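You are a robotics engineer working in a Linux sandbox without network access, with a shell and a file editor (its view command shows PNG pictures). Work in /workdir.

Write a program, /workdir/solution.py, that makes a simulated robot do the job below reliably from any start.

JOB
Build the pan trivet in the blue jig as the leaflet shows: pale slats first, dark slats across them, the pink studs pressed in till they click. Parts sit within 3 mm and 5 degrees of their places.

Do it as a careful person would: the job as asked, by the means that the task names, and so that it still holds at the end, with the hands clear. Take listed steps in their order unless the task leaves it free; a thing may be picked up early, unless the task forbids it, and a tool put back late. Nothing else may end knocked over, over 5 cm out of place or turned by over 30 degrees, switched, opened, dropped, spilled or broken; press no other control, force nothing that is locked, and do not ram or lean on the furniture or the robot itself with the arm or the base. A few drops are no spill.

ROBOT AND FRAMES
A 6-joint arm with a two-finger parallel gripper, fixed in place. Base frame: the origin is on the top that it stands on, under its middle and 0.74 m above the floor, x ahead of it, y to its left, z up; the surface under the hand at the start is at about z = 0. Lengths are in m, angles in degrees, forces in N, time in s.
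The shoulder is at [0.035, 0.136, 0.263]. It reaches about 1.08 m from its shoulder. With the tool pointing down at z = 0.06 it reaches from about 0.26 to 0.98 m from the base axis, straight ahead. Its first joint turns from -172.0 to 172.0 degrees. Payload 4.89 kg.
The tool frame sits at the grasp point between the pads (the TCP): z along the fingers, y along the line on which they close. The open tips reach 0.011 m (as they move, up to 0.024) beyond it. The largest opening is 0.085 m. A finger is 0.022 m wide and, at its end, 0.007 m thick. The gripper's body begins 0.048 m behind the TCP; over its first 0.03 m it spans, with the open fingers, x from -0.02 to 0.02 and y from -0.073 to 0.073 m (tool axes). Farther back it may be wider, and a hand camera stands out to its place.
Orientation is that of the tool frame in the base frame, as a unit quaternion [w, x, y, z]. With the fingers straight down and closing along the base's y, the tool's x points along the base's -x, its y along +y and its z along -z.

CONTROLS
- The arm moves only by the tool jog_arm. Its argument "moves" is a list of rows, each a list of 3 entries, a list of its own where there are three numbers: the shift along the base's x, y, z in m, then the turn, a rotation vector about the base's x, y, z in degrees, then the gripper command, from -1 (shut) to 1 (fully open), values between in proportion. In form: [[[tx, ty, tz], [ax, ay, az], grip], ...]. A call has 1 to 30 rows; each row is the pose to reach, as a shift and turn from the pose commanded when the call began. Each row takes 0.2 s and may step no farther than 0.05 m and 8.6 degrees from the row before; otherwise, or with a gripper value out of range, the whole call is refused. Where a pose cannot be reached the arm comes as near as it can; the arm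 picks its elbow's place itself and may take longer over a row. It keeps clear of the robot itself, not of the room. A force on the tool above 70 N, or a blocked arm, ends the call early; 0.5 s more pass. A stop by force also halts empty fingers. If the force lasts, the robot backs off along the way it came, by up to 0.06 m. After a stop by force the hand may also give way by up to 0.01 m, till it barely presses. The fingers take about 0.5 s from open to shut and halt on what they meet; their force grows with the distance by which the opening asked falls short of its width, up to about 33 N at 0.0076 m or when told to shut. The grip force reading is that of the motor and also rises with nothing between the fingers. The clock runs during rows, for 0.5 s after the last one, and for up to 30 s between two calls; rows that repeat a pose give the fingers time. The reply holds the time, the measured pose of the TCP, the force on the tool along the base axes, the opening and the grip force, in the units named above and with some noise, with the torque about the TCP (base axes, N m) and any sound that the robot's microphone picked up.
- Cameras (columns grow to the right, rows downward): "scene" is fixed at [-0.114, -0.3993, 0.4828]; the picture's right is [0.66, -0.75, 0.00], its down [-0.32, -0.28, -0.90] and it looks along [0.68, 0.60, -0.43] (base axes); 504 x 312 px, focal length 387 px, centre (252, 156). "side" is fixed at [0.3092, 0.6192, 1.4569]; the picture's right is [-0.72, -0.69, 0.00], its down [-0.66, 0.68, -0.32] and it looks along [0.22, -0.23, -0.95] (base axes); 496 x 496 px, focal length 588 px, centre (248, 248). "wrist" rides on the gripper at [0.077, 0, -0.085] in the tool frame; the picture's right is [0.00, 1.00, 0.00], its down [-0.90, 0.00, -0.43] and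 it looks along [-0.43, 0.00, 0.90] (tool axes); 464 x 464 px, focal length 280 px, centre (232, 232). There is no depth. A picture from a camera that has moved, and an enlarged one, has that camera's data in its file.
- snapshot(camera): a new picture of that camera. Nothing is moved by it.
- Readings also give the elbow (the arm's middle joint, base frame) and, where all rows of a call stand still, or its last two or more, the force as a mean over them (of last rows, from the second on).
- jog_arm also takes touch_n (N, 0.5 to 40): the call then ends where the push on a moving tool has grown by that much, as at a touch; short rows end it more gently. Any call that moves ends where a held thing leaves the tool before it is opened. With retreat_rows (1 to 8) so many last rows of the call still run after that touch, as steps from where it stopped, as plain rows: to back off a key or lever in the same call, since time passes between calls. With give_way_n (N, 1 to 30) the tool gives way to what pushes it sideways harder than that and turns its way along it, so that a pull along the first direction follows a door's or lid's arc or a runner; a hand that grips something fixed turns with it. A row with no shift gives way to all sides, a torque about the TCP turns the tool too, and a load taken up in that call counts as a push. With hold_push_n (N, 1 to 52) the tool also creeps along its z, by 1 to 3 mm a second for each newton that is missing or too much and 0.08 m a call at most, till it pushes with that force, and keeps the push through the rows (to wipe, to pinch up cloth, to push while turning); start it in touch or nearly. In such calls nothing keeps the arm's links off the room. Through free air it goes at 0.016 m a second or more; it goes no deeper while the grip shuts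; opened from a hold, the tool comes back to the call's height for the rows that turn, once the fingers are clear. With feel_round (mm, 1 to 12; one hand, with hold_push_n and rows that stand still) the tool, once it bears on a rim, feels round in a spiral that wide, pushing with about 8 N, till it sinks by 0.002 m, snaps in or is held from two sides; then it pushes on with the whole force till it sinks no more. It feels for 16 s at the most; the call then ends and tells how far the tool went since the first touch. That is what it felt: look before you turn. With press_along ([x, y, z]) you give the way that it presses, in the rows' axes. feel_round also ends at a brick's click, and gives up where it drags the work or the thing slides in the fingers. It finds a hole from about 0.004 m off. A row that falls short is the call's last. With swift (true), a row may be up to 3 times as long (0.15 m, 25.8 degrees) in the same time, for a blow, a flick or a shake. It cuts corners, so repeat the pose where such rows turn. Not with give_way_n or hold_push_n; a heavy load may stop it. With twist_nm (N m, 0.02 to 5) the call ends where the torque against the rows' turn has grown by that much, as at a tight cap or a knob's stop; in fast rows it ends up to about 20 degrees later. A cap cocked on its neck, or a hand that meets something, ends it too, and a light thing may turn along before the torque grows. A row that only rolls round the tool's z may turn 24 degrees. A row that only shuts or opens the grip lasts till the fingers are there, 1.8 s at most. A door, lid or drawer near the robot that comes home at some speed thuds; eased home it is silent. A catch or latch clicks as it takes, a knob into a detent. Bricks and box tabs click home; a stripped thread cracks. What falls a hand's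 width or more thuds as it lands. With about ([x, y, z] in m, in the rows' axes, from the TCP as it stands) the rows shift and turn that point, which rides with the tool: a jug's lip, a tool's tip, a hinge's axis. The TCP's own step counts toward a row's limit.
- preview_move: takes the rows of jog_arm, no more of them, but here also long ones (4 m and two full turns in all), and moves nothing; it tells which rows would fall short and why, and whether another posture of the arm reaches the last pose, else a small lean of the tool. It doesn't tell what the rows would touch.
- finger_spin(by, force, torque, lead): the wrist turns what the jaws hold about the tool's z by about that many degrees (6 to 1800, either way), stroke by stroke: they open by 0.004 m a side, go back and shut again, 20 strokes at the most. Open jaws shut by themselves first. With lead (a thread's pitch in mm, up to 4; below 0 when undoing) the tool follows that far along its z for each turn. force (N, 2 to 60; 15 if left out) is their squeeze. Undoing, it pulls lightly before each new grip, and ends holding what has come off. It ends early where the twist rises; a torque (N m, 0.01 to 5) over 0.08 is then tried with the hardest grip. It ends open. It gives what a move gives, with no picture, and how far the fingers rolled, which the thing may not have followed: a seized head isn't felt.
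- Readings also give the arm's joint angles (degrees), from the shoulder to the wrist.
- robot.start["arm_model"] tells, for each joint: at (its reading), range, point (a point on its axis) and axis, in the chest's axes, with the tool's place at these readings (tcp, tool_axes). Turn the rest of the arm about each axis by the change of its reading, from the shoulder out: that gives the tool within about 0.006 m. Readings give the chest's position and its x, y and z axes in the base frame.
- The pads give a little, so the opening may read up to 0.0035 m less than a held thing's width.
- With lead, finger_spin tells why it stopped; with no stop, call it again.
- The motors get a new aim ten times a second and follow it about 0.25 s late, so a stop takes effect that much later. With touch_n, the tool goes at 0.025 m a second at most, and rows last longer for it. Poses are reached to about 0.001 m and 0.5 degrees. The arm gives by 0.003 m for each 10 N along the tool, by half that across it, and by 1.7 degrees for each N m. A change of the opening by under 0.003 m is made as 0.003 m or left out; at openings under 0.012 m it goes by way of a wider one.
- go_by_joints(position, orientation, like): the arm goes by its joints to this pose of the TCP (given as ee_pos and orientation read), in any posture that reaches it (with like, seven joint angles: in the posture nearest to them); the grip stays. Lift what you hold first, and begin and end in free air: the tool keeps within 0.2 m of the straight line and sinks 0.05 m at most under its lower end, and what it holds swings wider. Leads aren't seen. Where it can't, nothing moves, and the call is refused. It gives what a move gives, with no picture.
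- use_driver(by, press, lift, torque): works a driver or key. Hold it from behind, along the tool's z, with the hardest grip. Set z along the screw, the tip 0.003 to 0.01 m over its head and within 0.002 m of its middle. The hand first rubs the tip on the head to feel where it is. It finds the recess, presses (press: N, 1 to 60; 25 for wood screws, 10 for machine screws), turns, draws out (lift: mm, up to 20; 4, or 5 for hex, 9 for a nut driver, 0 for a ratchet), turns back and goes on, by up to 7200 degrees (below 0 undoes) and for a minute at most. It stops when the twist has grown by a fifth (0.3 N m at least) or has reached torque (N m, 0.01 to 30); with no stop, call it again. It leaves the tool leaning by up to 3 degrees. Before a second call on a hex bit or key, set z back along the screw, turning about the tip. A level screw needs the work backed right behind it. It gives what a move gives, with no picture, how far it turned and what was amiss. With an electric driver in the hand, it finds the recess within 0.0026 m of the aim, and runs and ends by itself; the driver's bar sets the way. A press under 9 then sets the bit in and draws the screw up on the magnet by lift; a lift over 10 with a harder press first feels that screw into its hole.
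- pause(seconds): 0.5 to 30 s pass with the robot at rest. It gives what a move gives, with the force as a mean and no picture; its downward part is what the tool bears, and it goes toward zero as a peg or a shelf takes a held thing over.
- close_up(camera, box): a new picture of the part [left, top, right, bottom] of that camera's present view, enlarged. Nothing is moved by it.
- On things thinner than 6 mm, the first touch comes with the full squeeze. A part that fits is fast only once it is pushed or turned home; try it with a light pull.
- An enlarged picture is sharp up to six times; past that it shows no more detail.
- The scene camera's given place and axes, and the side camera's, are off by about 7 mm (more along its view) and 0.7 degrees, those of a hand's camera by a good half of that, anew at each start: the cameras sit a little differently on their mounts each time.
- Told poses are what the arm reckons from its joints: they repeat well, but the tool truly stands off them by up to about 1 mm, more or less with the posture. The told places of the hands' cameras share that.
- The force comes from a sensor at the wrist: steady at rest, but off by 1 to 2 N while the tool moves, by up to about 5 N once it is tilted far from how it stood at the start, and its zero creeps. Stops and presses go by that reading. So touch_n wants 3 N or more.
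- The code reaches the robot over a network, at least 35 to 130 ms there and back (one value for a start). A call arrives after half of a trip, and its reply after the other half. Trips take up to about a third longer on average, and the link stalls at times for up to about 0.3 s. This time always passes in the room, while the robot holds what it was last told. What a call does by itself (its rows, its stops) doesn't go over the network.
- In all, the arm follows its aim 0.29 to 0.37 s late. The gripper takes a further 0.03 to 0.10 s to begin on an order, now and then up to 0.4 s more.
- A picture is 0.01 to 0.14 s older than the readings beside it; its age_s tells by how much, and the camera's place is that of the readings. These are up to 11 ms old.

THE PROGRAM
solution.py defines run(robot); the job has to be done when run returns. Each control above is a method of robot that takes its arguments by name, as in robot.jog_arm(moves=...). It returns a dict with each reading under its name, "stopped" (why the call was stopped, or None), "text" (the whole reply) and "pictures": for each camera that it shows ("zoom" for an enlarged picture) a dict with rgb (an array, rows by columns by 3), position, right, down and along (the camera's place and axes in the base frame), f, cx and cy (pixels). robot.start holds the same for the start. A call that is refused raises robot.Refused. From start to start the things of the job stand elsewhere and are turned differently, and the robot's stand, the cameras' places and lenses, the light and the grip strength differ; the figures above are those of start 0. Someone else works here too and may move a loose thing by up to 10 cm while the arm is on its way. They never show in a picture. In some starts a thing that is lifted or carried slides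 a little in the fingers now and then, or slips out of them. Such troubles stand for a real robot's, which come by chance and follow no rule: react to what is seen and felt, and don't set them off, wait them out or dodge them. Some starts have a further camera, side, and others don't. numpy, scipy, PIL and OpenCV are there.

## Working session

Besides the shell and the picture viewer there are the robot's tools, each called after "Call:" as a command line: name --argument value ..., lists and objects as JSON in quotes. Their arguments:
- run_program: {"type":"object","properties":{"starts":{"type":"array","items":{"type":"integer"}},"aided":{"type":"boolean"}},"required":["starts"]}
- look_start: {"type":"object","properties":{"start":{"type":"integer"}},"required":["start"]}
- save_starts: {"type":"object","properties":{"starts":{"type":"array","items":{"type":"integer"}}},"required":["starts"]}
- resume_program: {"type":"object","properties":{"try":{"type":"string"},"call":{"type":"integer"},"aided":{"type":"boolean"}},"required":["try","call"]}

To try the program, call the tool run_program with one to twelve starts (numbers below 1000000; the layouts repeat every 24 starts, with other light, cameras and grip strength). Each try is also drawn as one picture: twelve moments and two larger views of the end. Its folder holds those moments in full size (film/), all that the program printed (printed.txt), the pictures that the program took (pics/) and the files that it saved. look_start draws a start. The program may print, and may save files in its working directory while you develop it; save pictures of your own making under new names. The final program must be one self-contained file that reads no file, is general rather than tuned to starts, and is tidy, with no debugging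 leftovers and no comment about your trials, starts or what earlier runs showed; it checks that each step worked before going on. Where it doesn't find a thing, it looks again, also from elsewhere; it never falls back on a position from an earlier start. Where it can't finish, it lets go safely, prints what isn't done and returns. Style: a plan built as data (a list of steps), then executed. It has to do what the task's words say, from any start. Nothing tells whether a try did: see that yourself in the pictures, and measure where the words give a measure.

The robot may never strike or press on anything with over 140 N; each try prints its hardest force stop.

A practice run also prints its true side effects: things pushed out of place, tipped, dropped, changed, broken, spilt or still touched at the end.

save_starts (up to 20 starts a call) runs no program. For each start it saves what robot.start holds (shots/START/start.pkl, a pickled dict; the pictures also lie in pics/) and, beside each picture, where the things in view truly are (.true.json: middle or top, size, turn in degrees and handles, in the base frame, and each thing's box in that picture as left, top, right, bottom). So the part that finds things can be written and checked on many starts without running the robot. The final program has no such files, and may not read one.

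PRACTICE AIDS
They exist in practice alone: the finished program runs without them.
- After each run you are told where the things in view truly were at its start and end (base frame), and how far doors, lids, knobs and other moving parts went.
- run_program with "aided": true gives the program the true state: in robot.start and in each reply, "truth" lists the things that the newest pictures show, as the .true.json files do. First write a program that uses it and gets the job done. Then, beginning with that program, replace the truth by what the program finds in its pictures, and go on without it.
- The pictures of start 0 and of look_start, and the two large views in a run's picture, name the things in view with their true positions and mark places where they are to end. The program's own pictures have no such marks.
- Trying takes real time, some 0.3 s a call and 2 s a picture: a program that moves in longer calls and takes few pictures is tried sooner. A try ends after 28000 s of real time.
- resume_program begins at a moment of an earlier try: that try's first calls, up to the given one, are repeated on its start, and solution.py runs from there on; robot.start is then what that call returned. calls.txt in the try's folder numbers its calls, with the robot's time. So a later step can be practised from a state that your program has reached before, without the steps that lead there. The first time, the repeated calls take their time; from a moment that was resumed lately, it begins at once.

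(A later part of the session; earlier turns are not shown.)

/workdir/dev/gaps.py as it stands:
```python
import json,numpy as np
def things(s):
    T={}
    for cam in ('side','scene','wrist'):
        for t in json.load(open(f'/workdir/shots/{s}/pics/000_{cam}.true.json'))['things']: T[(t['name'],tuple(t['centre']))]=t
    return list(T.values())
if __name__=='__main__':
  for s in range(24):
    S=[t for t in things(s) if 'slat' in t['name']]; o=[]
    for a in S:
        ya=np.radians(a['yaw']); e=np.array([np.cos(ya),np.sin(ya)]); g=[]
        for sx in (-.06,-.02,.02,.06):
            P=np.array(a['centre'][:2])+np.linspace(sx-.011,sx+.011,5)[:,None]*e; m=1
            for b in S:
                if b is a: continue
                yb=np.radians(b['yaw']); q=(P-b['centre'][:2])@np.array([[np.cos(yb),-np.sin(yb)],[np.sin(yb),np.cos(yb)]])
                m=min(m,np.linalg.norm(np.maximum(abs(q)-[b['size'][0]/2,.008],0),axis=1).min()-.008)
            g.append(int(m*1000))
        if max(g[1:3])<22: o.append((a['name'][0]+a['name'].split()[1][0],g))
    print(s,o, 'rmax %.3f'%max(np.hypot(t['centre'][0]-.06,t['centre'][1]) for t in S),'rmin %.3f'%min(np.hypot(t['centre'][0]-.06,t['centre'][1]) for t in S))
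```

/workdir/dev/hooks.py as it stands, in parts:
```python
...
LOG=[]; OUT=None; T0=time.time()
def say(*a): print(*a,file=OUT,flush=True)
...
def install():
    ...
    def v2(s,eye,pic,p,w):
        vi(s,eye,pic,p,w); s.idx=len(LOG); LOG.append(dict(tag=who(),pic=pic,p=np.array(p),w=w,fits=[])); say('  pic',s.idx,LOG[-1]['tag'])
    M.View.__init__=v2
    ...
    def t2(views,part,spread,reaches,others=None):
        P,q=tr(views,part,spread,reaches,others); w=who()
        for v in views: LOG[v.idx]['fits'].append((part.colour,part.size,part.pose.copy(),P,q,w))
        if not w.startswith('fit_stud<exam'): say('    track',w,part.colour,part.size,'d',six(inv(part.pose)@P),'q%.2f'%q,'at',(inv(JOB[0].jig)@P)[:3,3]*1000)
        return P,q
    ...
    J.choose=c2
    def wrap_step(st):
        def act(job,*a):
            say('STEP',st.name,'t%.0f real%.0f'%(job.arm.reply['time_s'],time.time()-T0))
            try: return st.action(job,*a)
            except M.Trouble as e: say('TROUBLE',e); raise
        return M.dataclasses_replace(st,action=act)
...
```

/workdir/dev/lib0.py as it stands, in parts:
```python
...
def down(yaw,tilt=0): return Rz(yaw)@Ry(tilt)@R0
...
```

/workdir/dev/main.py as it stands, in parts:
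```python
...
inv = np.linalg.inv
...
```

```bash
cd /workdir; sed -n 250,500p dev/src/f_job.py; cat dev/off1.py dev/off5.py dev/sheet.py dev/build.sh
```

```text
    def take(self, part, plan, seen=()):
        """Grips a part as `plan()` says, after a last look from the way in; returns the goal chosen."""
        arm = self.arm
        pick = plan()
        for _ in range(3):
            if pick is None:
                raise Trouble("there is no room to take the part")
            arm.opening = pick.opening
            self.travel(moved(pick.tool, pick.back))
            view = self.picture(part.pose[:3, 3], 60) if part.is_stud else self.picture()
            pose, share = track([view], part, part.spread, (14, 7, 3, 2), self.obstacles(without=part))
            if share < 0.55:
                raise Trouble("the part is not where it was")
            if part.is_stud:
                pose, share = track([view, *seen], part, part.spread, (14, 7, 3, 2))
                if share < 0.6:
                    raise Trouble("the stud has moved")
            part.pose = pose
            pick = plan()
            if pick and distance(arm.pose, moved(pick.tool, pick.back)) < 0.015 and angle(arm.pose, pick.tool) < 12:
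                break
        else:
            raise Trouble("the part does not stay where it is seen")
        arm.opening = pick.opening
        stopped = arm.straight(moved(pick.tool, 0.7 * pick.back))
        stopped = stopped or arm.straight(pick.tool, 0.004, touch_n=5)
        if distance(arm.pose, pick.tool) > 2.5 * MM:
            self.failed.append(pick.tool)
            arm.straight(moved(pick.tool, pick.back), 0.02)
            raise Trouble("the fingers met something on the way in")
        grasp = pick.grasp @ inv(pick.tool) @ arm.pose
        arm.grip(0)
        if not 6 < arm.width < 25:
            self.failed.append(pick.tool)
            arm.grip(pick.opening)
            arm.straight(moved(pick.tool, pick.back), 0.02)
            raise Trouble("the fingers did not close on the part")
        self.loose.remove(part)
        self.held, self.grasp = part, grasp
        arm.straight(moved(pick.tool, pick.back), 0.015)
        self.check_hold()
        return pick.goal

    def look_in_hand(self):
        """Measures how the held part sits between the fingers."""
        part = self.held
        part.pose = self.arm.pose @ inv(self.grasp)
        if part.is_stud:
            view = self.picture(part.pose[:3, 3], 45)
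            part.pose = view.tool @ inv(self.grasp)
            pose, share = track([view], part, (2, 0.3, 2, 2, 3, 0.01), (40, 20, 8, 4, 3))
        else:
            view = self.picture()
            part.pose = view.tool @ inv(self.grasp)
            pose, share = track([view], part, IN_HAND, (30, 15, 6, 3, 2))
        if share < 0.5:
            self.check_hold()
            raise Trouble("the part in the hand does not look as it should")
        self.grasp = inv(pose) @ view.tool

    def let_go(self, opening=25):
        """Opens the fingers where the held part is and lifts them clear; returns the part."""
        part, self.held = self.held, None
        part.pose = self.arm.pose @ inv(self.grasp)
        self.arm.grip(max(opening, self.arm.width + 7))
        self.arm.rise(45)
        return part

    def free_spots(self, part):
        """Poses in which a part may be laid on a bare piece of the table, with a cost for each."""
        x, y, spin = grid(np.arange(-400, 401, 40), np.arange(-220, 61, 40), np.arange(0, 360, 30))
        lying = shift(z=HEAD_RADIUS) @ turn("y", -90.0) if part.is_stud else shift(z=SLAT_HEIGHT / 2)
        spots = self.jig @ shift(x, y) @ turn("z", spin) @ lying
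        things = self.obstacles(without=part) + STAND.grown(90)
        gaps = part.body().at(spots).gap(Boxes(things.frames[1:], things.halves[1:]), cap=0.06)
        cost = 8 * distance(spots, part.pose) + 6 * distance(spots, self.jig) - 60 * gaps
        good = np.nonzero(gaps > 0.025)[0]
        return spots[good], cost[good]

    def put_down(self, goal):
        """Lays the held part on the table."""
        arm, tool = self.arm, goal @ self.grasp
        self.travel(moved(tool, 0.04 * UP))
        arm.straight(moved(tool, 0.012 * UP), 0.02)
        arm.straight(moved(tool, -1.5 * MM * UP), 0.0015, touch_n=3)
        self.check_hold()
        self.loose.append(self.let_go(30))

    def set_aside(self, part, goals, above, seen=()):
        """Moves a part to a bare spot from which it can be brought to one of the goals."""
        spots, costs = self.free_spots(part)
        grasps, grasp_costs = stud_grasps() if part.is_stud else slat_grasps(part)
        handy = []
        for i in np.argsort(costs)[:150]:
            tools = spots[i] @ grasps[grasp_costs < 2.1]
            if (clearance(tools, hand_boxes(30), self.obstacles(without=part)) > MM).sum() >= 3:
                handy.append(i)
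        if not handy:
            raise Trouble("there is no bare spot on the table")
        carrying = (lambda: carrying_grasps(part)) if part.is_stud else (lambda: (grasps, grasp_costs))
        handy = handy[:40]
        self.put_down(self.take(part, lambda: self.choose(part, *carrying(), spots[handy], costs[handy], 2), seen))

    def fetch(self, seat, goals, above):
        """Takes the handiest loose part for a seat; returns the one of the goals that it is to go to."""
        parts = [part for part in self.loose if (part.colour, part.size) == (seat.colour, seat.size)]
        if not parts:
            raise Trouble("no such part is in sight")
        parts.sort(key=lambda part: distance(part.pose, self.jig) + part.doubt)
        grasps = stud_grasps() if seat.colour == "pink" else slat_grasps(parts[0])
        part = parts[0]
        for _ in range(3):
            seen = [self.examine_stud(part)] if part.is_stud else []
            if self.choose(part, *grasps, goals, above=above):
                return self.take(part, lambda: self.choose(part, *grasps, goals, above=above), seen)
            self.set_aside(part, goals, above, seen)
        raise Trouble("the part cannot be taken in the way that it has to go in")

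    def touch_top(self, top, force):
        """Comes down on a level top with the shut fingertips; returns how far above it they stop (mm)."""
        arm = self.arm
        tool = top @ FINGERS_BACK
        arm.straight(moved(tool, 0.012 * UP), 0.02)
        arm.straight(moved(tool, -0.008 * UP), 0.001, touch_n=force)
        return (arm.pose[2, 3] - tool[2, 3]) / MM

    def stand_over(self, top):
        """Brings the shut fingers, pointing down, over a level top; returns its frame as they are turned."""
        self.arm.opening = 0
        tops = top @ turn("z", np.arange(0, 360, 90.0))
        tools = moved(tops @ FINGERS_BACK, 0.03 * UP)
        cost = effort(self.arm.pose, tools) + self.cost_at(tools, self.obstacles(), 0)
        self.travel(tools[cost.argmin()])
        return tops[cost.argmin()]

    def lay_slat(self, seat):
        """Puts a slat into its seat, and feels that it lies at the trivet's height."""
        arm, home = self.arm, seat.pose(self.jig)
        dark = seat.colour == "dark"
        goal = self.fetch(seat, home @ turn("z", np.array([0.0, 180.0])), 11 if dark else 0)
        self.travel(moved(goal @ self.grasp, 0.032 * UP))
        for x, y in ((0, 0), (1.2, 0), (-1.2, 0), (0, 1.2), (0, -1.2), (2.4, 0), (-2.4, 0)):
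            self.look_in_hand()
            tool = goal @ shift(x, y) @ self.grasp
            arm.follow(np.concatenate([line(arm.pose, moved(tool, 0.028 * UP)), moved(tool, 0.015 * UP)[None]]))
            self.check_hold()
            arm.straight(moved(tool, -2 * MM * UP), 0.0015, touch_n=10)
            self.check_hold()
            if (arm.pose[2, 3] - tool[2, 3]) / MM < (8.7 if dark else 3):
                break
            arm.straight(moved(tool, 0.028 * UP), 0.015)
        else:
            raise Trouble("the slat does not go into its seat")
        slat = self.let_go()
        slat.pose = home
        self.built[seat] = slat
        top = self.stand_over(home @ shift(0 if dark else PITCH / 2, 0, SLAT_HEIGHT / 2))
        height = self.touch_top(top, 15)
        arm.rise(45)
        if abs(height) > 2:
            self.loose.append(self.built.pop(seat))
            raise Trouble(f"the slat's top is {height:.1f} mm off the trivet's height")

    def hole(self, seat):
        """A stud's seat, on the dark slat as it was seen to lie."""
        carrier = Seat("dark", LONG, seat.x, 0)
        return self.built[carrier].pose @ inv(carrier.pose(self.jig)) @ seat.pose(self.jig)

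    def set_stud(self, seat):
        """Stands a stud in its hole."""
        arm, hole = self.arm, self.hole(seat)
        goal = self.fetch(seat, hole @ turn("z", np.arange(0, 360, 15.0)), 7)
        self.travel(moved(goal @ self.grasp, 0.03 * UP))
        arm.straight(moved(goal @ self.grasp, 0.014 * UP), 0.01)
        for x, y in ((0, 0), (1.6, 0), (-1.6, 0), (0, 1.6), (0, -1.6), (3.2, 0), (-3.2, 0)):
            self.look_in_hand()
            fingers = max(-hand_boxes(arm.width).at(self.grasp).corners()[:4, :, 2].min() / MM, 0) + 0.5
            if fingers > PIN_LENGTH - 2:
                raise Trouble("the stud has slid too far between the fingers")
            tool = goal @ shift(x, y) @ self.grasp
            arm.straight(moved(tool, 0.012 * UP), 0.01)
            stopped = arm.straight(moved(tool, fingers * MM * UP), 0.001, touch_n=4)
            self.check_hold()
            if not stopped or (arm.pose[2, 3] - tool[2, 3]) / MM < PIN_LENGTH - 2.2:
                break
            arm.straight(moved(tool, 0.014 * UP), 0.01)
        else:
            raise Trouble("the stud's pin does not find the hole")
        stud = self.let_go(23)
        stud.pose = hole
        self.built[seat] = stud

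    def fit_stud(self, seat):
        """Sets a stud into its hole and presses it till it clicks."""
        arm, hole = self.arm, self.hole(seat)
        clicks = arm.clicks
        if seat not in self.built:
            self.set_stud(seat)
        stud = self.built[seat]
        top = self.stand_over(hole @ shift(z=HEAD_HEIGHT))
        stud.pose = moved(hole, MM * UP)
        pose, share = track([self.picture(hole[:3, 3], 50)], stud, (2, 2, 2, 5, 5, 0.01), (24, 12, 6, 3))
        if share < 0.6 or length((pose - hole)[:2, 3]) > 2.5 * MM or pose[2, 2] < 0.94:
            del self.built[seat]
            raise Trouble("the stud does not stand in its hole")
        self.touch_top(top, 4)
        rest, pushed = arm.reply["force"][2], 0
        while arm.clicks == clicks and arm.reply["force"][2] - rest < 52 and pushed < 27:
            arm.rise(-3, 0.0015)
            pushed += 3
        arm.rise(45 + pushed)
        stud.pose = hole
        if arm.clicks == clicks:
            raise Trouble("no click was heard")

    def inspect(self):
        """Looks at the trivet from above and makes sure that each part lies in its place."""
        self.arm.opening = FULL_OPENING
        views = []
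        for facing in (0, 90):
            if self.go_and_see(self.jig[:3, 3], 290, heading(self.jig) + facing):
                views.append(self.picture())
        for seat, part in list(self.built.items()):
            part.pose = home = seat.pose(self.jig)
            others = sum((other.boxes().grown(0.5) for other in self.built.values()
                          if other is not part and other.colour != "pale"), self.tall)
            spread = (2, 2, 0.3, 0.5, 0.5, 0.01) if part.is_stud else (2, 2, 0.3, 0.3, 0.3, 1)
            pose, share = track(views, part, spread, (4, 2, 2), others)
            if share > 0.4 and distance(pose, home) < 2.5 * MM and angle(pose, home) < 3:
                part.pose = pose
            else:
                del self.built[seat]
                raise Trouble(f"the {seat} is not in its place")

    def recover(self):
        """Empties the hand safely and lifts it clear of the table."""
        arm = self.arm
        if arm.pose[2, 3] < 0.1:
            arm.rise(30)
        if self.held and arm.width < 5:
            self.held = None
        if self.held:
            spots, costs = self.free_spots(self.held)
            self.held.pose = arm.pose @ inv(self.grasp)
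            costs = costs + self.cost_at(spots @ self.grasp, self.obstacles(), 2) + effort(arm.pose, spots @ self.grasp)
            self.put_down(spots[costs.argmin()])
import sys,pickle,time; sys.path.insert(0,'/workdir/dev')
from main import *
from gaps import things
np.set_printoptions(precision=1,suppress=True,linewidth=190)
def load(run):
    L=pickle.load(open(f'/workdir/runs/{run}/log.pkl','rb')); eye=Eye()
    V=[View(eye,l['pic'],l['p'],l['w']) for l in L]
    for v,l in zip(V,L): v.tag=l['tag']
    return L,V,eye
def six(T): return np.r_[T[:3,3]*1000,np.degrees(rotation_vector(T[:3,:3]))]
if __name__=='__main__':
  ims=[]
  for s in map(int,sys.argv[1].split(',')):
    L,V,eye=load(f'013_start{s}'); S=[v for v in V if v.tag=='survey']; C=[v for v in V if v.tag=='cal']
    t0=time.time(); eye.tint=table_tint(S)
    ch=Chart(np.eye(4),(1000,1000),5,12); J=ch.rectangles(ch.draw(V[:3],'blue')[0],[PLATE],0.6)[0][1]
    if J[:2,1]@J[:2,3]<0: J=J@turn('z',180.)
    t1=time.time(); J,e=calibrate(eye,C+S[:1],J); t2=time.time()
    F=find_leaflet(S,J); t3=time.time()
    print(s,'tint',eye.tint*100,'jig',J[:3,3]*1000,'%.2f'%heading(J),'e %.2f'%e,'mount',six(inv(CAMERA)@eye.mount),'leaf %.2f'%DEBUG['leaf'],None if F is None else six(inv(J)@F)[[0,1,5]])
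    pm=ch.__class__(J,(660,340),2,0); pap=np.mean([pm.draw([v],'paper')[0] for v in S],0)
    if F is not None:
        for v in S: v.clear*=1-v.covered(leaflet_boxes(F))
    ch=Chart(J,(660,340),2,11); W,seen=ch.draw(S,'wood'); sl=find_slats(S,ch); t4=time.time(); st=find_studs(S,ch)
    ch2=Chart(J,(660,340),3,12); rk=[r for r in ch2.rectangles(ch2.draw(S,'blue')[0],[PLATE,RACK],0.6) if r[0]==RACK]
    print('   racks',len(rk),'n',len(sl),len(st),'t',np.diff([t0,t1,t2,t3,t4,time.time()]))
    T=things(s); o=[]
    for p in sl:
        t=min(T,key=lambda t:length(np.array(t['centre'])-p.pose[:3,3]))
        P,q=fit_slat(S,p,(10,10,.3,.5,.3,5),(4,2,2))
        o.append('%s%s %.0f/%.1f %.0f q%.2f'%('' if p.colour in t['name'] else 'COL!','' if abs(t['size'][0]*1000-p.size)<1 else 'SIZE!',1000*length(np.array(t['centre'])-p.pose[:3,3]),1000*length(np.array(t['centre'])-P[:3,3]),wrap(2*(heading(P)-t['yaw']))/2,q))
    print('   ',[x for x in o if '!' in x],sorted(x[-4:] for x in o)[:3],max(float(x.split('/')[1].split()[0]) for x in o))
    im=np.dstack([ch.draw(S,'blue')[0]*.8+seen*.2,W*.8+seen*.2,np.maximum(W,ch.draw(S,'pink')[0])*.8+seen*.2])+pap[...,None]*.8
    ims.append(cv2.resize(np.clip(im[::-1]*255,0,255).astype(np.uint8),None,fx=.75,fy=.75))
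  while len(ims)%3: ims.append(ims[0]*0)
  cv2.imwrite('dev/a.png',np.vstack([np.hstack(ims[i:i+3]) for i in range(0,len(ims),3)]))
from off1 import *
D=pickle.load(open('/workdir/dev/cal.pkl','rb'))
def draw(v,part,im,col=(0,255,0)):
    eye=place(inv(part.pose),v.camera[:3,3]); P=(stud_rim(eye) if part.is_stud else slat_rim(part,eye))[0]
    for u in v.project(place(part.pose,P)): cv2.circle(im,tuple(np.round(u*16).astype(int)),14,col,-1,cv2.LINE_AA,4)
def sheet(ims,cols=4,sc=.8):
    while len(ims)%cols: ims.append(ims[0]*0)
    cv2.imwrite('/workdir/dev/a.png',cv2.resize(np.vstack([np.hstack(ims[i:i+cols]) for i in range(0,len(ims),cols)])[:,:,::-1],None,fx=sc,fy=sc,interpolation=cv2.INTER_AREA))
if __name__=='__main__':
  ims=[]; a=np.radians(np.arange(0,360,10)); AX=np.r_[np.c_[np.cos(a),np.sin(a),0*a],[UP,-UP]]
  for run,idx in (('012_start22',(0,2,3,5,6)),('011_start22',(0,1,2,3,4))):
    L,V,eye=load(run); J,eye.mount=D[22]; eye.tint=np.array([-.025,-.011])
    for i in idx:
        v=V[i]; near=v.camera[:3,3]+0.15*v.camera[:3,2]; near=v.on_plane(np.array([232.,232]),v.tool[2,3]-.05)
        t=time.time(); P,q=fit_stud(v,near,AX); t=time.time()-t
        T=min([t for t in L[i]['truth'] if 'stud' in t['name']],key=lambda t:length(np.array(t['centre'])-P[:3,3]))
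        print(v.tag,place(P,np.array([0,0,.001]))*1000,P[:3,2]*100,'q%.2f t%.2f'%(q,t),T['centre'],T['tilt'])
        im=L[i]['pic']['rgb'].copy(); draw(v,Part('pink',0,P),im); ims.append(im)
  sheet(ims,5,.65)
import sys,pickle,cv2,numpy as np
run=sys.argv[1]; idx=[int(i) for i in sys.argv[2].split(',')]; cols=int(sys.argv[3]); sc=float(sys.argv[4]) if len(sys.argv)>4 else 1
L=pickle.load(open(f'runs/{run}/log.pkl','rb'))
ims=[]
for i in idx:
    im=cv2.resize(L[i]['pic']['rgb'],(int(464*sc),int(464*sc)),interpolation=cv2.INTER_CUBIC); cv2.putText(im,f"{i} {L[i]['tag']}",(5,20),0,0.6,(255,0,0),2); ims.append(im)
while len(ims)%cols: ims.append(ims[0]*0)
cv2.imwrite('dev/a.png',np.vstack([np.hstack(ims[i:i+cols]) for i in range(0,len(ims),cols)])[:,:,::-1])
#!/bin/bash
cd /workdir/dev; cat src/[a-z]_*.py > main.py
```

```bash
cd /workdir; python3 dev/sheet.py 014_start0 15,17,18,19,27,29 3 1; ls runs/014_start0 runs/014_start0/film; cat runs/014_start0/calls.txt | sed -n 25,45p
```

```text
runs/014_start0:
calls.txt
film
film.png
log.pkl
pics
printed.txt
solution.py
state.pkl
trace.txt

runs/014_start0/film:
00_0s.png
01_18s.png
02_37s.png
03_57s.png
04_76s.png
05_103s.png
06_148s.png
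07_177s.png
08_210s.png
09_250s.png
10_305s.png
11_357s.png
25 41.2 s snapshot
26 44.8 s jog_arm
27 44.8 s snapshot
28 47.2 s jog_arm
29 47.2 s snapshot
30 50.2 s jog_arm
31 50.3 s snapshot
32 57.2 s jog_arm
33 57.3 s snapshot
34 58.8 s jog_arm
35 61.7 s jog_arm
36 63.1 s jog_arm
37 64.8 s jog_arm
38 67.3 s jog_arm
39 68.7 s jog_arm
40 71.5 s jog_arm
41 71.5 s snapshot
42 73.3 s jog_arm
43 73.4 s snapshot
44 75.6 s jog_arm
45 75.6 s snapshot
```

View /workdir/dev/a.png

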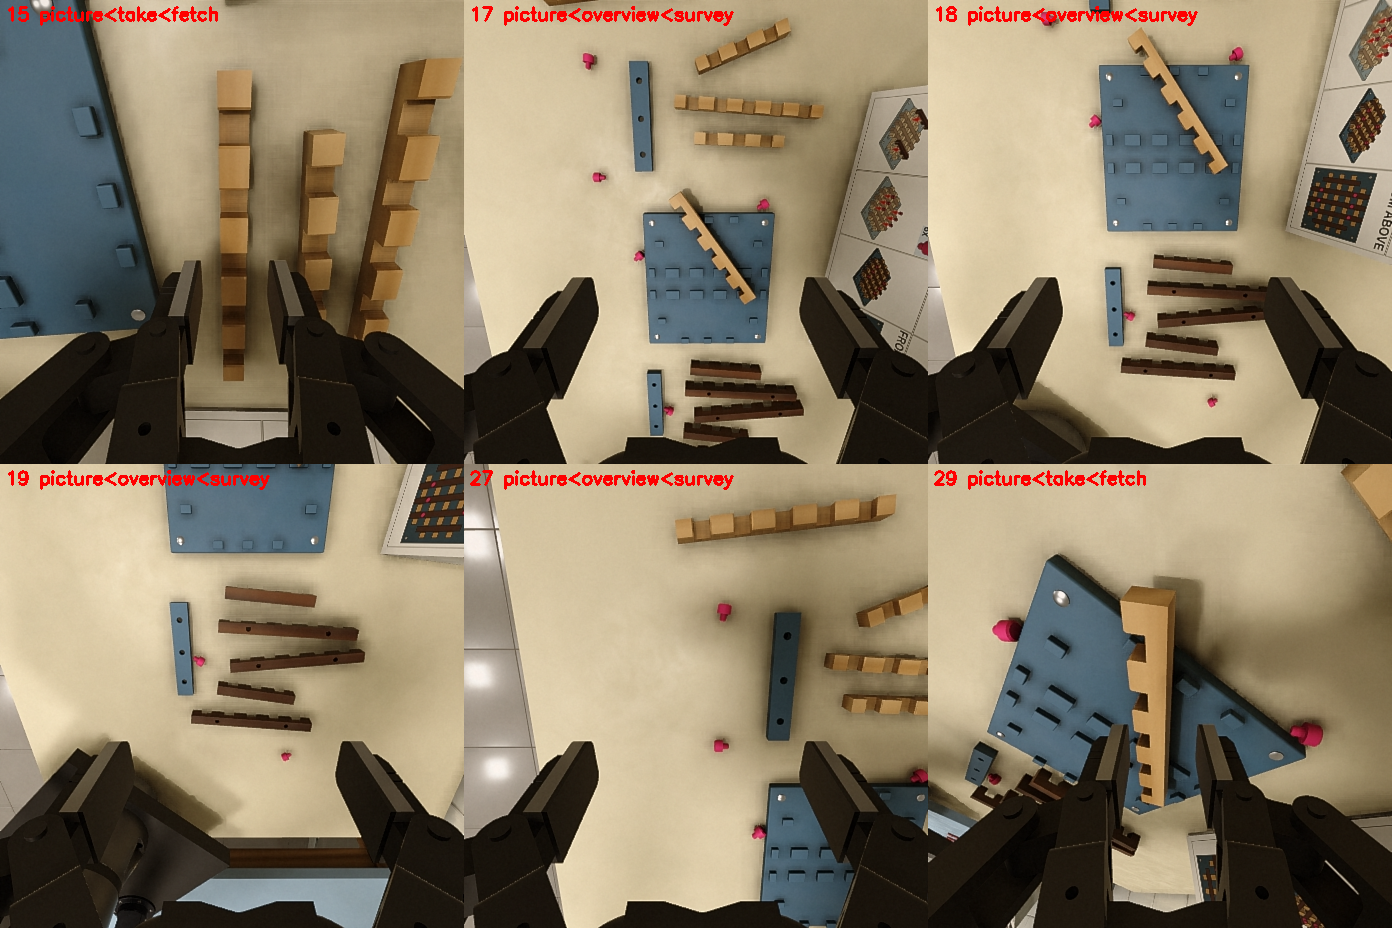

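```bash
cd /workdir; python3 - <<'E'
s=open('dev/hooks.py').read()
s=s.replace("; say('  pic',s.idx,LOG[-1]['tag'])","")
s=s.replace("if not w.startswith('fit_stud<exam'): say('    track',w,","if not w.startswith(('fit_stud<exam','list_parts')): say('    track',views[0].idx,w,")
s=s.replace("    def wrap_step(st):","""    lp=J.list_parts
    def l2(s,views):
        lp(s,views); say('    parts',[v.idx for v in views],' '.join('%s%d(%.0f,%.0f,%.0f)q%.1f'%(p.colour[:2],p.size,*((inv(s.jig)@p.pose)[:3,3]*1000),p.fit) for p in s.loose))
    J.list_parts=l2
    def wrap_step(st):""")
open('dev/hooks.py','w').write(s)
E
dev/build.sh; cat solution.py
```

```text
import sys; sys.path.insert(0,'/workdir/dev')
from hooks import run
```

Call:
run_program --starts '[22,1,2,5]'

```text
start 22: the program ran to its end; ended at 665 s after 331 calls; force stops 0; side effects: none; picture: runs/015_start22/film.png
truly, at the start (base frame, m): long pale slat middle [0.538, -0.003, 0.011], turned 41.0 degrees; short pale slat middle [0.439, -0.041, 0.011], turned 45.0 degrees; long pale slat middle [0.447, 0.06, 0.011], turned 43.0 degrees; long pale slat middle [0.395, 0.073, 0.011], turned 46.0 degrees; short pale slat middle [0.374, 0.17, 0.011], turned -130.0 degrees; short dark slat middle [0.702, -0.302, 0.011], turned 36.0 degrees; long dark slat middle [0.782, -0.315, 0.011], turned 47.0 degrees; long dark slat middle [0.832, -0.336, 0.011], turned 38.0 degrees; short dark slat middle [0.827, -0.41, 0.011], turned 45.0 degrees; long dark slat middle [0.917, -0.378, 0.011], turned 43.0 degrees; silicone stud middle [0.164, 0.099, 0.008], turned 91.0 degrees; silicone stud middle [0.505, 0.035, 0.008], turned 15.0 degrees; silicone stud middle [0.53, -0.349, 0.008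], turned 177.0 degrees; silicone stud middle [0.637, -0.024, 0.008], turned 174.0 degrees; silicone stud middle [0.704, -0.442, 0.013], turned -45.0 degrees; silicone stud middle [0.92, -0.457, 0.008], turned -40.0 degrees
truly, at the end (base frame, m): long pale slat middle [0.591, -0.187, 0.023], turned -45.0 degrees; short pale slat middle [0.647, -0.131, 0.023], turned -45.0 degrees; long pale slat middle [0.619, -0.159, 0.023], turned -45.0 degrees; long pale slat middle [0.563, -0.215, 0.023], turned -45.0 degrees; short pale slat middle [0.534, -0.244, 0.023], turned 135.0 degrees; short dark slat middle [0.648, -0.244, 0.023], turned 45.0 degrees; long dark slat middle [0.591, -0.188, 0.023], turned 45.0 degrees; long dark slat middle [0.619, -0.216, 0.023], turned 45.0 degrees; short dark slat middle [0.534, -0.131, 0.023], turned 45.0 degrees; long dark slat middle [0.563, -0.159, 0.023], turned 45.0 degrees; silicone stud middle [0.164, 0.099, 0.008], turned 91.0 degrees; silicone stud middle [0.505, 0.035, 0.008], turned 15.0 degrees; silicone stud middle [0.436, -0.058, 0.007], turned -74.0 degrees; silicone stud middle [0.747, -0.314, 0.008], turned 15.0 degrees; silicone stud middle [0.704, -0.442, 0.013], turned -45.0 degrees; silicone stud middle [0.92, -0.457, 0.008], turned -40.0 degrees
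press in the stud at (0, 60): the part in the hand does not look as it should
press in the stud at (0, 60): the part in the hand does not look as it should
press in the stud at (0, 60): the part in the hand does not look as it should
press in the stud at (0, 60): the part in the hand does not look as it should
press in the stud at (0, 60): the part in the hand does not look as it should
not done: press in the stud at (0, 60); press in the stud at (40, 60); press in the stud at (-40, 60); press in the stud at (0, -60); press in the stud at (40, -60); press in the stud at (-40, -60); check the trivet

start 1: the program crashed; ended at 344 s after 177 calls; force stops 0; side effects: none; picture: runs/015_start1/film.png
truly, at the start (base frame, m): long pale slat middle [0.483, -0.053, 0.011], turned 57.0 degrees; short pale slat middle [0.402, -0.038, 0.011], turned 45.0 degrees; long pale slat middle [0.396, 0.007, 0.011], turned 45.0 degrees; long pale slat middle [0.382, 0.044, 0.011], turned 47.0 degrees; short pale slat middle [0.329, 0.132, 0.011], turned -62.0 degrees; short dark slat middle [0.664, -0.336, 0.011], turned 45.0 degrees; long dark slat middle [0.783, -0.313, 0.011], turned 37.0 degrees; long dark slat middle [0.832, -0.345, 0.011], turned 40.0 degrees; short dark slat middle [0.792, -0.445, 0.011], turned 45.0 degrees; long dark slat middle [0.838, -0.458, 0.011], turned 43.0 degrees; silicone stud middle [0.2, -0.086, 0.008], turned -18.0 degrees; silicone stud middle [0.327, -0.097, 0.008], turned -22.0 degrees; silicone stud middle [0.403, -0.314, 0.008], turned 126.0 degrees; silicone stud middle [0.668, -0.389, 0.008], turned -35.0 degrees; silicone stud middle [0.66, -0.503, 0.008], turned 76.0 degrees; silicone stud middle [0.918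, -0.438, 0.008], turned 158.0 degrees
truly, at the end (base frame, m): long pale slat middle [0.555, -0.223, 0.023], turned -45.0 degrees; short pale slat middle [0.612, -0.166, 0.023], turned -45.0 degrees; long pale slat middle [0.584, -0.194, 0.023], turned 135.0 degrees; long pale slat middle [0.527, -0.251, 0.023], turned 135.0 degrees; short pale slat middle [0.499, -0.279, 0.023], turned -45.0 degrees; short dark slat middle [0.73, -0.302, 0.011], turned 42.0 degrees; long dark slat middle [0.555, -0.223, 0.023], turned 45.0 degrees; long dark slat middle [0.584, -0.251, 0.023], turned 45.0 degrees; short dark slat middle [0.792, -0.445, 0.011], turned 45.0 degrees; long dark slat middle [0.527, -0.194, 0.023], turned 45.0 degrees; silicone stud middle [0.2, -0.086, 0.008], turned -18.0 degrees; silicone stud middle [0.327, -0.097, 0.008], turned -22.0 degrees; silicone stud middle [0.403, -0.314, 0.008], turned 126.0 degrees; silicone stud middle [0.668, -0.389, 0.008], turned -35.0 degrees; silicone stud middle [0.66, -0.503, 0.008], turned 76.0 degrees; silicone stud middle [0.918, -0.438, 0.008], turned 158.0 degrees
lay the short dark slat at (80, 0): the fingers did not close on the part
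Traceback (most recent call last):
  File "/workdir/dev/main.py", line 1407, in run
    step.action(job, *step.arguments)
    ~~~~~~~~~~~^^^^^^^^^^^^^^^^^^^^^^
  File "/workdir/dev/hooks.py", line 53, in act
    try: return st.action(job,*a)
                ~~~~~~~~~^^^^^^^^
  File "/workdir/dev/main.py", line 1269, in lay_slat
    goal = self.fetch(seat, home @ turn("z", np.array([0.0, 180.0])), 11 if dark else 0)
  File "/workdir/dev/main.py", line 1244, in fetch
    return self.take(part, lambda: self.choose(part, *grasps, goals, above=above), seen)
           ~~~~~~~~~^^^^^^^^^^^^^^^^^^^^^^^^^^^^^^^^^^^^^^^^^^^^^^^^^^^^^^^^^^^^^^^^^^^^
  File "/workdir/dev/main.py", line 1166, in take
    raise Trouble("the fingers did not close on the part")
main.Trouble: the fingers did not close on the part

During handling of the above exception, another exception occurred:

Traceback (most recent call last):
  File "/workdir/dev/hooks.py", line 60, in run
    try: M.run(robot)
         ~~~~~^^^^^^^
  File "/workdir/dev/main.py", line 1413, in run
    job.survey(SLATS + STUDS)
    ~~~~~~~~~~^^^^^^^^^^^^^^^
  File "/workdir/dev/main.py", line 1075, in survey
    views, self.views = self.views or self.overview(SURVEY), []
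                                      ~~~~~~~~~~~~~^^^^^^^^
  File "/workdir/dev/main.py", line 1021, in overview
    if self.go_and_see(place(self.jig, np.array([x, y, 0]) * MM), range_, heading(self.jig)):
       ~~~~~~~~~~~~~~~^^^^^^^^^^^^^^^^^^^^^^^^^^^^^^^^^^^^^^^^^^^^^^^^^^^^^^^^^^^^^^^^^^^^^^
  File "/workdir/dev/main.py", line 995, in go_and_see
    self.travel(poses[i])
    ~~~~~~~~~~~^^^^^^^^^^
  File "/workdir/dev/main.py", line 949, in travel
    raise Trouble(stopped or "the arm fell short")
main.Trouble: the arm fell short

start 2: the program crashed; ended at 416 s after 225 calls; force stops 0; side effects: none; picture: runs/015_start2/film.png
truly, at the start (base frame, m): long pale slat middle [0.497, -0.061, 0.011], turned 42.0 degrees; short pale slat middle [0.483, -0.012, 0.011], turned 42.0 degrees; long pale slat middle [0.422, 0.047, 0.011], turned 43.0 degrees; long pale slat middle [0.396, 0.078, 0.011], turned 45.0 degrees; short pale slat middle [0.301, 0.097, 0.011], turned 42.0 degrees; short dark slat middle [0.773, -0.213, 0.011], turned 35.0 degrees; long dark slat middle [0.804, -0.314, 0.011], turned 46.0 degrees; long dark slat middle [0.82, -0.347, 0.011], turned 45.0 degrees; short dark slat middle [0.822, -0.427, 0.011], turned 49.0 degrees; long dark slat middle [0.957, -0.405, 0.011], turned 53.0 degrees; silicone stud middle [0.336, -0.074, 0.013], turned -45.0 degrees; silicone stud middle [0.391, -0.215, 0.008], turned 60.0 degrees; silicone stud middle [0.447, -0.249, 0.008], turned 111.0 degrees; silicone stud middle [0.66, -0.466, 0.008], turned -60.0 degrees; silicone stud middle [0.806, -0.506, 0.008], turned 147.0 degrees; leaflet middle [0.709, 0.084, 0.133], turned -43.0 degrees
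truly, at the end (base frame, m): long pale slat middle [0.591, -0.187, 0.023], turned -45.0 degrees; short pale slat middle [0.648, -0.131, 0.023], turned -45.0 degrees; long pale slat middle [0.619, -0.159, 0.023], turned 135.0 degrees; long pale slat middle [0.562, -0.216, 0.023], turned -45.0 degrees; short pale slat middle [0.534, -0.244, 0.023], turned -45.0 degrees; short dark slat middle [0.647, -0.244, 0.023], turned 45.0 degrees; long dark slat middle [0.591, -0.187, 0.023], turned 45.0 degrees; long dark slat middle [0.619, -0.215, 0.023], turned 44.0 degrees; short dark slat middle [0.534, -0.13, 0.023], turned 45.0 degrees; long dark slat middle [0.562, -0.159, 0.023], turned 45.0 degrees; silicone stud middle [0.412, 0.16, 0.008], turned -121.0 degrees; silicone stud middle [0.336, -0.074, 0.013], turned -45.0 degrees; silicone stud middle [0.391, -0.215, 0.008], turned 60.0 degrees; silicone stud middle [0.775, -0.285, 0.008], turned 45.0 degrees; silicone stud middle [0.66, -0.466, 0.008], turned -60.0 degrees; silicone stud middle [0.806, -0.506, 0.008], turned 147.0 degrees
press in the stud at (0, 60): the part in the hand does not look as it should
Traceback (most recent call last):
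  File "/workdir/dev/main.py", line 1407, in run
    step.action(job, *step.arguments)
    ~~~~~~~~~~~^^^^^^^^^^^^^^^^^^^^^^
  File "/workdir/dev/hooks.py", line 53, in act
    try: return st.action(job,*a)
                ~~~~~~~~~^^^^^^^^
  File "/workdir/dev/main.py", line 1327, in fit_stud
    self.set_stud(seat)
    ~~~~~~~~~~~~~^^^^^^
  File "/workdir/dev/main.py", line 1305, in set_stud
    self.look_in_hand()
    ~~~~~~~~~~~~~~~~~^^
  File "/workdir/dev/main.py", line 1187, in look_in_hand
    raise Trouble("the part in the hand does not look as it should")
main.Trouble: the part in the hand does not look as it should

During handling of the above exception, another exception occurred:

Traceback (most recent call last):
  File "/workdir/dev/hooks.py", line 60, in run
    try: M.run(robot)
         ~~~~~^^^^^^^
  File "/workdir/dev/main.py", line 1413, in run
    job.survey(SLATS + STUDS)
    ~~~~~~~~~~^^^^^^^^^^^^^^^
  File "/workdir/dev/main.py", line 1075, in survey
    views, self.views = self.views or self.overview(SURVEY), []
                                      ~~~~~~~~~~~~~^^^^^^^^
  File "/workdir/dev/main.py", line 1021, in overview
    if self.go_and_see(place(self.jig, np.array([x, y, 0]) * MM), range_, heading(self.jig)):
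       ~~~~~~~~~~~~~~~^^^^^^^^^^^^^^^^^^^^^^^^^^^^^^^^^^^^^^^^^^^^^^^^^^^^^^^^^^^^^^^^^^^^^^
  File "/workdir/dev/main.py", line 995, in go_and_see
    self.travel(poses[i])
    ~~~~~~~~~~~^^^^^^^^^^
  File "/workdir/dev/main.py", line 949, in travel
    raise Trouble(stopped or "the arm fell short")
main.Trouble: the arm fell short

start 5: the program ran to its end; ended at 741 s after 396 calls; force stops 0; side effects: none; picture: runs/015_start5/film.png
truly, at the start (base frame, m): long pale slat middle [0.304, -0.327, 0.011], turned 9.0 degrees; short pale slat middle [0.31, -0.267, 0.011], turned 12.0 degrees; long pale slat middle [0.391, -0.214, 0.011], turned 2.0 degrees; long pale slat middle [0.335, -0.175, 0.011], turned 0.0 degrees; short pale slat middle [0.37, -0.107, 0.011], turned -36.0 degrees; short dark slat middle [0.247, -0.664, 0.011], turned -9.0 degrees; long dark slat middle [0.343, -0.72, 0.011], turned -7.0 degrees; long dark slat middle [0.341, -0.776, 0.011], turned 6.0 degrees; short dark slat middle [0.185, -0.86, 0.011], turned 30.0 degrees; long dark slat middle [0.399, -0.889, 0.011], turned 12.0 degrees; silicone stud middle [0.223, -0.106, 0.008], turned 175.0 degrees; silicone stud middle [0.185, -0.24, 0.013], turned -90.0 degrees; silicone stud middle [0.164, -0.558, 0.008], turned 123.0 degrees; silicone stud middle [0.087, -0.566, 0.008], turned 155.0 degrees; silicone stud middle [0.185, -0.76, 0.013], turned -90.0 degrees; silicone stud middle [0.214, -0.803, 0.008], turned -60.0 degrees
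truly, at the end (base frame, m): long pale slat middle [0.285, -0.5, 0.023], turned 90.0 degrees; short pale slat middle [0.365, -0.5, 0.023], turned 90.0 degrees; long pale slat middle [0.325, -0.5, 0.023], turned -90.0 degrees; long pale slat middle [0.245, -0.5, 0.023], turned 90.0 degrees; short pale slat middle [0.205, -0.5, 0.023], turned -90.0 degrees; short dark slat middle [0.285, -0.58, 0.023], turned 0.0 degrees; long dark slat middle [0.285, -0.5, 0.023], turned 0.0 degrees; long dark slat middle [0.285, -0.54, 0.023], turned 0.0 degrees; short dark slat middle [0.285, -0.42, 0.023], turned 1.0 degrees; long dark slat middle [0.285, -0.46, 0.023], turned 0.0 degrees; silicone stud middle [0.223, -0.106, 0.008], turned 175.0 degrees; silicone stud middle [0.185, -0.24, 0.013], turned -90.0 degrees; silicone stud middle [0.345, -0.699, 0.007], turned 0.0 degrees; silicone stud middle [0.185, -0.76, 0.013], turned -90.0 degrees; silicone stud middle [0.214, -0.803, 0.008], turned -60.0 degrees
lay the short dark slat at (80, 0): the slat does not go into its seat
press in the stud at (0, 60): the part in the hand does not look as it should
press in the stud at (0, 60): the part in the hand does not look as it should
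press in the stud at (0, 60): the part in the hand does not look as it should
press in the stud at (0, 60): the part in the hand does not look as it should
press in the stud at (0, 60): the part in the hand does not look as it should
not done: press in the stud at (0, 60); press in the stud at (40, 60); press in the stud at (-40, 60); press in the stud at (0, -60); press in the stud at (40, -60); press in the stud at (-40, -60); check the trivet
```

```bash
cd /workdir; sed -n 1,30p runs/015_start22/trace.txt | cut -c1-220; echo ...; grep -n -A32 "STEP check the slats" runs/015_start22/trace.txt | cut -c1-200; echo; tail -15 runs/015_start1/trace.txt | cut -c1-200
```

```text
STEP find the jig t0 real0
STEP map the table t3 real3
STEP find the parts t57 real39
    parts [2, 3, 4, 5, 6] pa130(-210,-3,11)q0.8 pa210(-276,73,11)q0.8 pa210(-168,93,11)q1.0 da130(326,10,11)q1.0 da210(276,66,10)q1.0 pa210(-322,46,11)q1.0 da210(366,97,10)q1.0 da210(227,45,10)q0.9 da130(160,-2,11)q1.0 p
STEP lay the long pale slat at (0, 0) t57 real43
    choose pale open 30 lean 0/0 camup 0.0 tip [-20.   0.  -3.] t0.3
    choose pale open 30 lean 0/0 camup 0.0 tip [-20.   0.  -3.] t0.4
    track 15 take<fetch<lay_slat pale 210 d [-0.4  0.3  0.1  0.   0.1 -0. ] q0.95 at [-168.2   93.    11.3]
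    choose pale open 30 lean 0/0 camup 0.0 tip [-20.   0.  -3.] t0.3
    t69 take<fetch<lay_slat err [-0.2  0.1  0.2] F [-0.4 -0.1  0. ] w29.6  
    t70 grip<take<fetch err [0. 0. 0.] F [-0.3 -0.3  0.4] w16.0  
    track 16 look_in_hand<lay_slat<run pale 210 d [ 0.1  0.5  1.   0.2  0.2 -0.1] q0.98 at [ 0.5  1.2 56.2]
    t81 lay_slat<run err [ 0.  -0.5  3.2] F [-2.   0.5  8.1] w16.0  
    t83 grip<let_go<lay_slat err [-0.1  0.1 -0.1] F [-0.7 -0.1 -0.4] w25.2  
    t92 touch_top<lay_slat<run err [ 0.5 -0.1  7.7] F [-0.8 -0.3  1. ] w0.0 stopped in row 21: the force on the tool changed by as much as was ask 
STEP lay the long pale slat at (0, 40) t94 real68
    choose pale open 30 lean 1/0 camup 0.0 tip [-20.   0.  -3.] t0.3
    choose pale open 30 lean 1/0 camup 0.0 tip [-20.   0.  -3.] t0.3
    track 17 take<fetch<lay_slat pale 210 d [-0.3  0.9  0.1  0.1  0.1  0.1] q0.99 at [-277.3   73.2   11.2]
    choose pale open 30 lean 1/0 camup 0.0 tip [-20.   0.  -3.] t0.3
    t102 take<fetch<lay_slat err [ 0.6  0.3 -0.4] F [-0.2 -0.1 -0.2] w29.9  
    t104 grip<take<fetch err [-0.1  0.   0.1] F [-0.5  0.   0.3] w16.0  
    track 18 look_in_hand<lay_slat<run pale 210 d [-0.1  0.1  2.2  0.1 -0.2 -0.2] q0.98 at [-0.1 40.3 56.8]
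    t114 lay_slat<run err [0.4 0.2 3.9] F [-0.3 -0.4 -0.1] w16.0 stopped in row 13: the force on the tool changed by as much as was ask 
    t116 grip<let_go<lay_slat err [ 0.   0.  -0.1] F [-0.3 -0.4  0. ] w25.2  
    t124 touch_top<lay_slat<run err [ 0.4 -0.1  8. ] F [-0.6 -0.2  1.3] w0.0 stopped in row 20: the force on the tool changed by as much as was ask 
STEP lay the long pale slat at (0, -40) t126 real92
    choose pale open 30 lean 0/0 camup 0.0 tip [-20.   0.  -3.] t0.2
    choose pale open 30 lean 0/0 camup 0.0 tip [-20.   0.  -3.] t0.2
    track 19 take<fetch<lay_slat pale 210 d [-0.6  0.7  0.1  0.   0.1 -0.1] q0.91 at [-322.8   45.8   11.4]
...
115:STEP check the slats t386 real285
116-    track 35 inspect<run pale 210 d [ 0.4  0.4  0.2 -0.   0.  -0.1] q1.00 at [ 0.4  0.4 23.2]
117-    track 35 inspect<run pale 210 d [ 0.2  0.7  0.2  0.  -0.  -0. ] q0.79 at [ 0.2 40.7 23.2]
118-    track 35 inspect<run pale 210 d [ 0.3  0.2  0.1  0.1  0.  -0.1] q0.71 at [  0.3 -39.8  23.1]
119-    track 35 inspect<run pale 130 d [0.2 0.5 0.1 0.1 0.  0.1] q0.72 at [ 0.2 80.5 23.1]
120-    track 35 inspect<run pale 130 d [ 0.7 -0.1  0.1 -0.1  0.  -0.1] q0.59 at [  0.7 -80.1  23.1]
121-    track 35 inspect<run dark 210 d [ 0.  -0.5  0.1 -0.1 -0.  -0.2] q0.75 at [ 0.5  0.  23.1]
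122-    track 35 inspect<run dark 210 d [ 0.  -1.   0.1  0.1 -0.   0.1] q0.76 at [41.   0.  23.1]
123-    track 35 inspect<run dark 210 d [ 0.5 -0.   0.1 -0.2 -0.1  0.2] q0.74 at [-40.    0.5  23.1]
124-    track 35 inspect<run dark 130 d [ 0.6 -1.7  0.1 -0.   0.   0. ] q0.58 at [81.7  0.6 23.1]
125-    track 35 inspect<run dark 130 d [ 0.1 -0.4  0.   0.  -0.  -0.2] q0.50 at [-79.6   0.1  23. ]
126-STEP press in the stud at (0, 60) t394 real291
127-    track 37 examine_stud<fetch<set_stud pink 0 d [-0.  -0.   0.   0.1  0.  -0. ] q0.93 at [-84.2 147.3   7.5]
128-    choose pink open 30 lean 30/60 camup 0.5 tip [-0.8  0.   6. ] t0.0
129-    choose pink open 30 lean 30/60 camup 0.5 tip [-0.8  0.   6. ] t0.0
130-    track 38 take<fetch<set_stud pink 0 d [-0.   0.3  0.8 -0.2 -0.   0. ] q0.83 at [-83.4 147.6   7.5]
131-    track 38 take<fetch<set_stud pink 0 d [-0.   0.1  0.1 -1.   0.7  0. ] q0.65 at [-84.  147.2   7.4]
132-    choose pink open 30 lean 29/60 camup 0.5 tip [-0.8  0.   6. ] t0.0
133-    t404 take<fetch<set_stud err [0.2 0.  0.1] F [-0.3 -0.3  0.3] w30.3  
134-    t405 grip<take<fetch err [0. 0. 0.] F [-0.1 -0.3  0.2] w14.3  
135-    track 39 look_in_hand<set_stud<fit_stud pink 0 d [-0.7 -0.1  0.4  0.1 -2.  -0. ] q0.47 at [ 1.8 59.3 48.5]
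136-TROUBLE the part in the hand does not look as it should
137-    t424 put_down<recover<run err [-0.1  0.5  1.4] F [-0.6  0.7  1.5] w15.0  
138-    t425 grip<let_go<put_down err [ 0.2  0.1 -0.9] F [ 0.   0.5 -0.9] w30.3  
139-    parts [40, 41, 42, 43, 44] pi0(203,21,7)q1.0 pi0(260,-101,7)q1.0 pi0(423,43,7)q1.0 pi0(73,-155,7)q1.0 pi0(-219,95,7)q1.0 pi0(-503,-100,7)q1.0
140-STEP press in the stud at (0, 60) t446 real329
141-    track 45 examine_stud<fetch<set_stud pink 0 d [-0.  0.  0. -0. -0.  0.] q1.00 at [  70.9 -158.3    7.5]
142-    choose pink open 30 lean 45/45 camup 0.7 tip [1.5 0.  4.3] t0.0
143-    choose pink open 30 lean 45/45 camup 0.7 tip [1.5 0.  4.3] t0.0
144-    track 46 take<fetch<set_stud pink 0 d [-0.2 -0.8  0.  -0.  -0.3 -0. ] q0.96 at [  70.4 -157.6    7.3]
145-    track 46 take<fetch<set_stud pink 0 d [-0.3 -0.8 -0.  -0.1 -0.2 -0. ] q0.65 at [  70.4 -157.6    7.2]
146-    choose pink open 30 lean 45/45 camup 0.7 tip [1.5 0.  4.3] t0.0
147-    t461 take<fetch<set_stud err [ 0.4  0.6 -1. ] F [0.3 0.  0.1] w29.6  

    t294 grip<take<fetch err [0.  0.  0.1] F [-0.5  0.5  0.4] w16.0  
    track 30 look_in_hand<lay_slat<run dark 210 d [ 0.1 -0.3  0.8  0.1  0.2  0.3] q0.90 at [-39.6  -0.   55.5]
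    t305 lay_slat<run err [-0.2  0.1  2.8] F [-1.1  1.1  6.3] w16.0  
    t306 grip<let_go<lay_slat err [0. 0. 0.] F [-0.4  0.5  0.7] w24.8  
    t315 touch_top<lay_slat<run err [-0.3  0.2  8.1] F [ 0.5 -0.6  2. ] w0.0 stopped in row 21: the force on the tool changed by as much as was ask 
STEP lay the short dark slat at (80, 0) t317 real244
    choose dark open 30 lean 0/0 camup 0.0 tip [-20.   0.   3.] t0.4
    choose dark open 30 lean 0/0 camup 0.0 tip [-20.   0.   3.] t0.4
    track 31 take<fetch<lay_slat dark 130 d [ 4.1 -0.3  0.   0.1 -0.  -0.2] q0.94 at [157.1   0.8  11.1]
    choose dark open 30 lean 0/0 camup 0.0 tip [-20.   0.   3.] t0.4
    t324 take<fetch<lay_slat err [ 0.7  0.  -0. ] F [-0.9  1.4  0.7] w29.9  
    t326 grip<take<fetch err [0. 0. 0.] F [-0.7  0.9  0.9] w0.0  
    t327 grip<take<fetch err [0. 0. 0.] F [-0.8  1.4  0.7] w29.9  
TROUBLE the fingers did not close on the part
END t344 real262 mount [ 1.4 -1.4 -3.6  0.4  0.2 -0.1]
```

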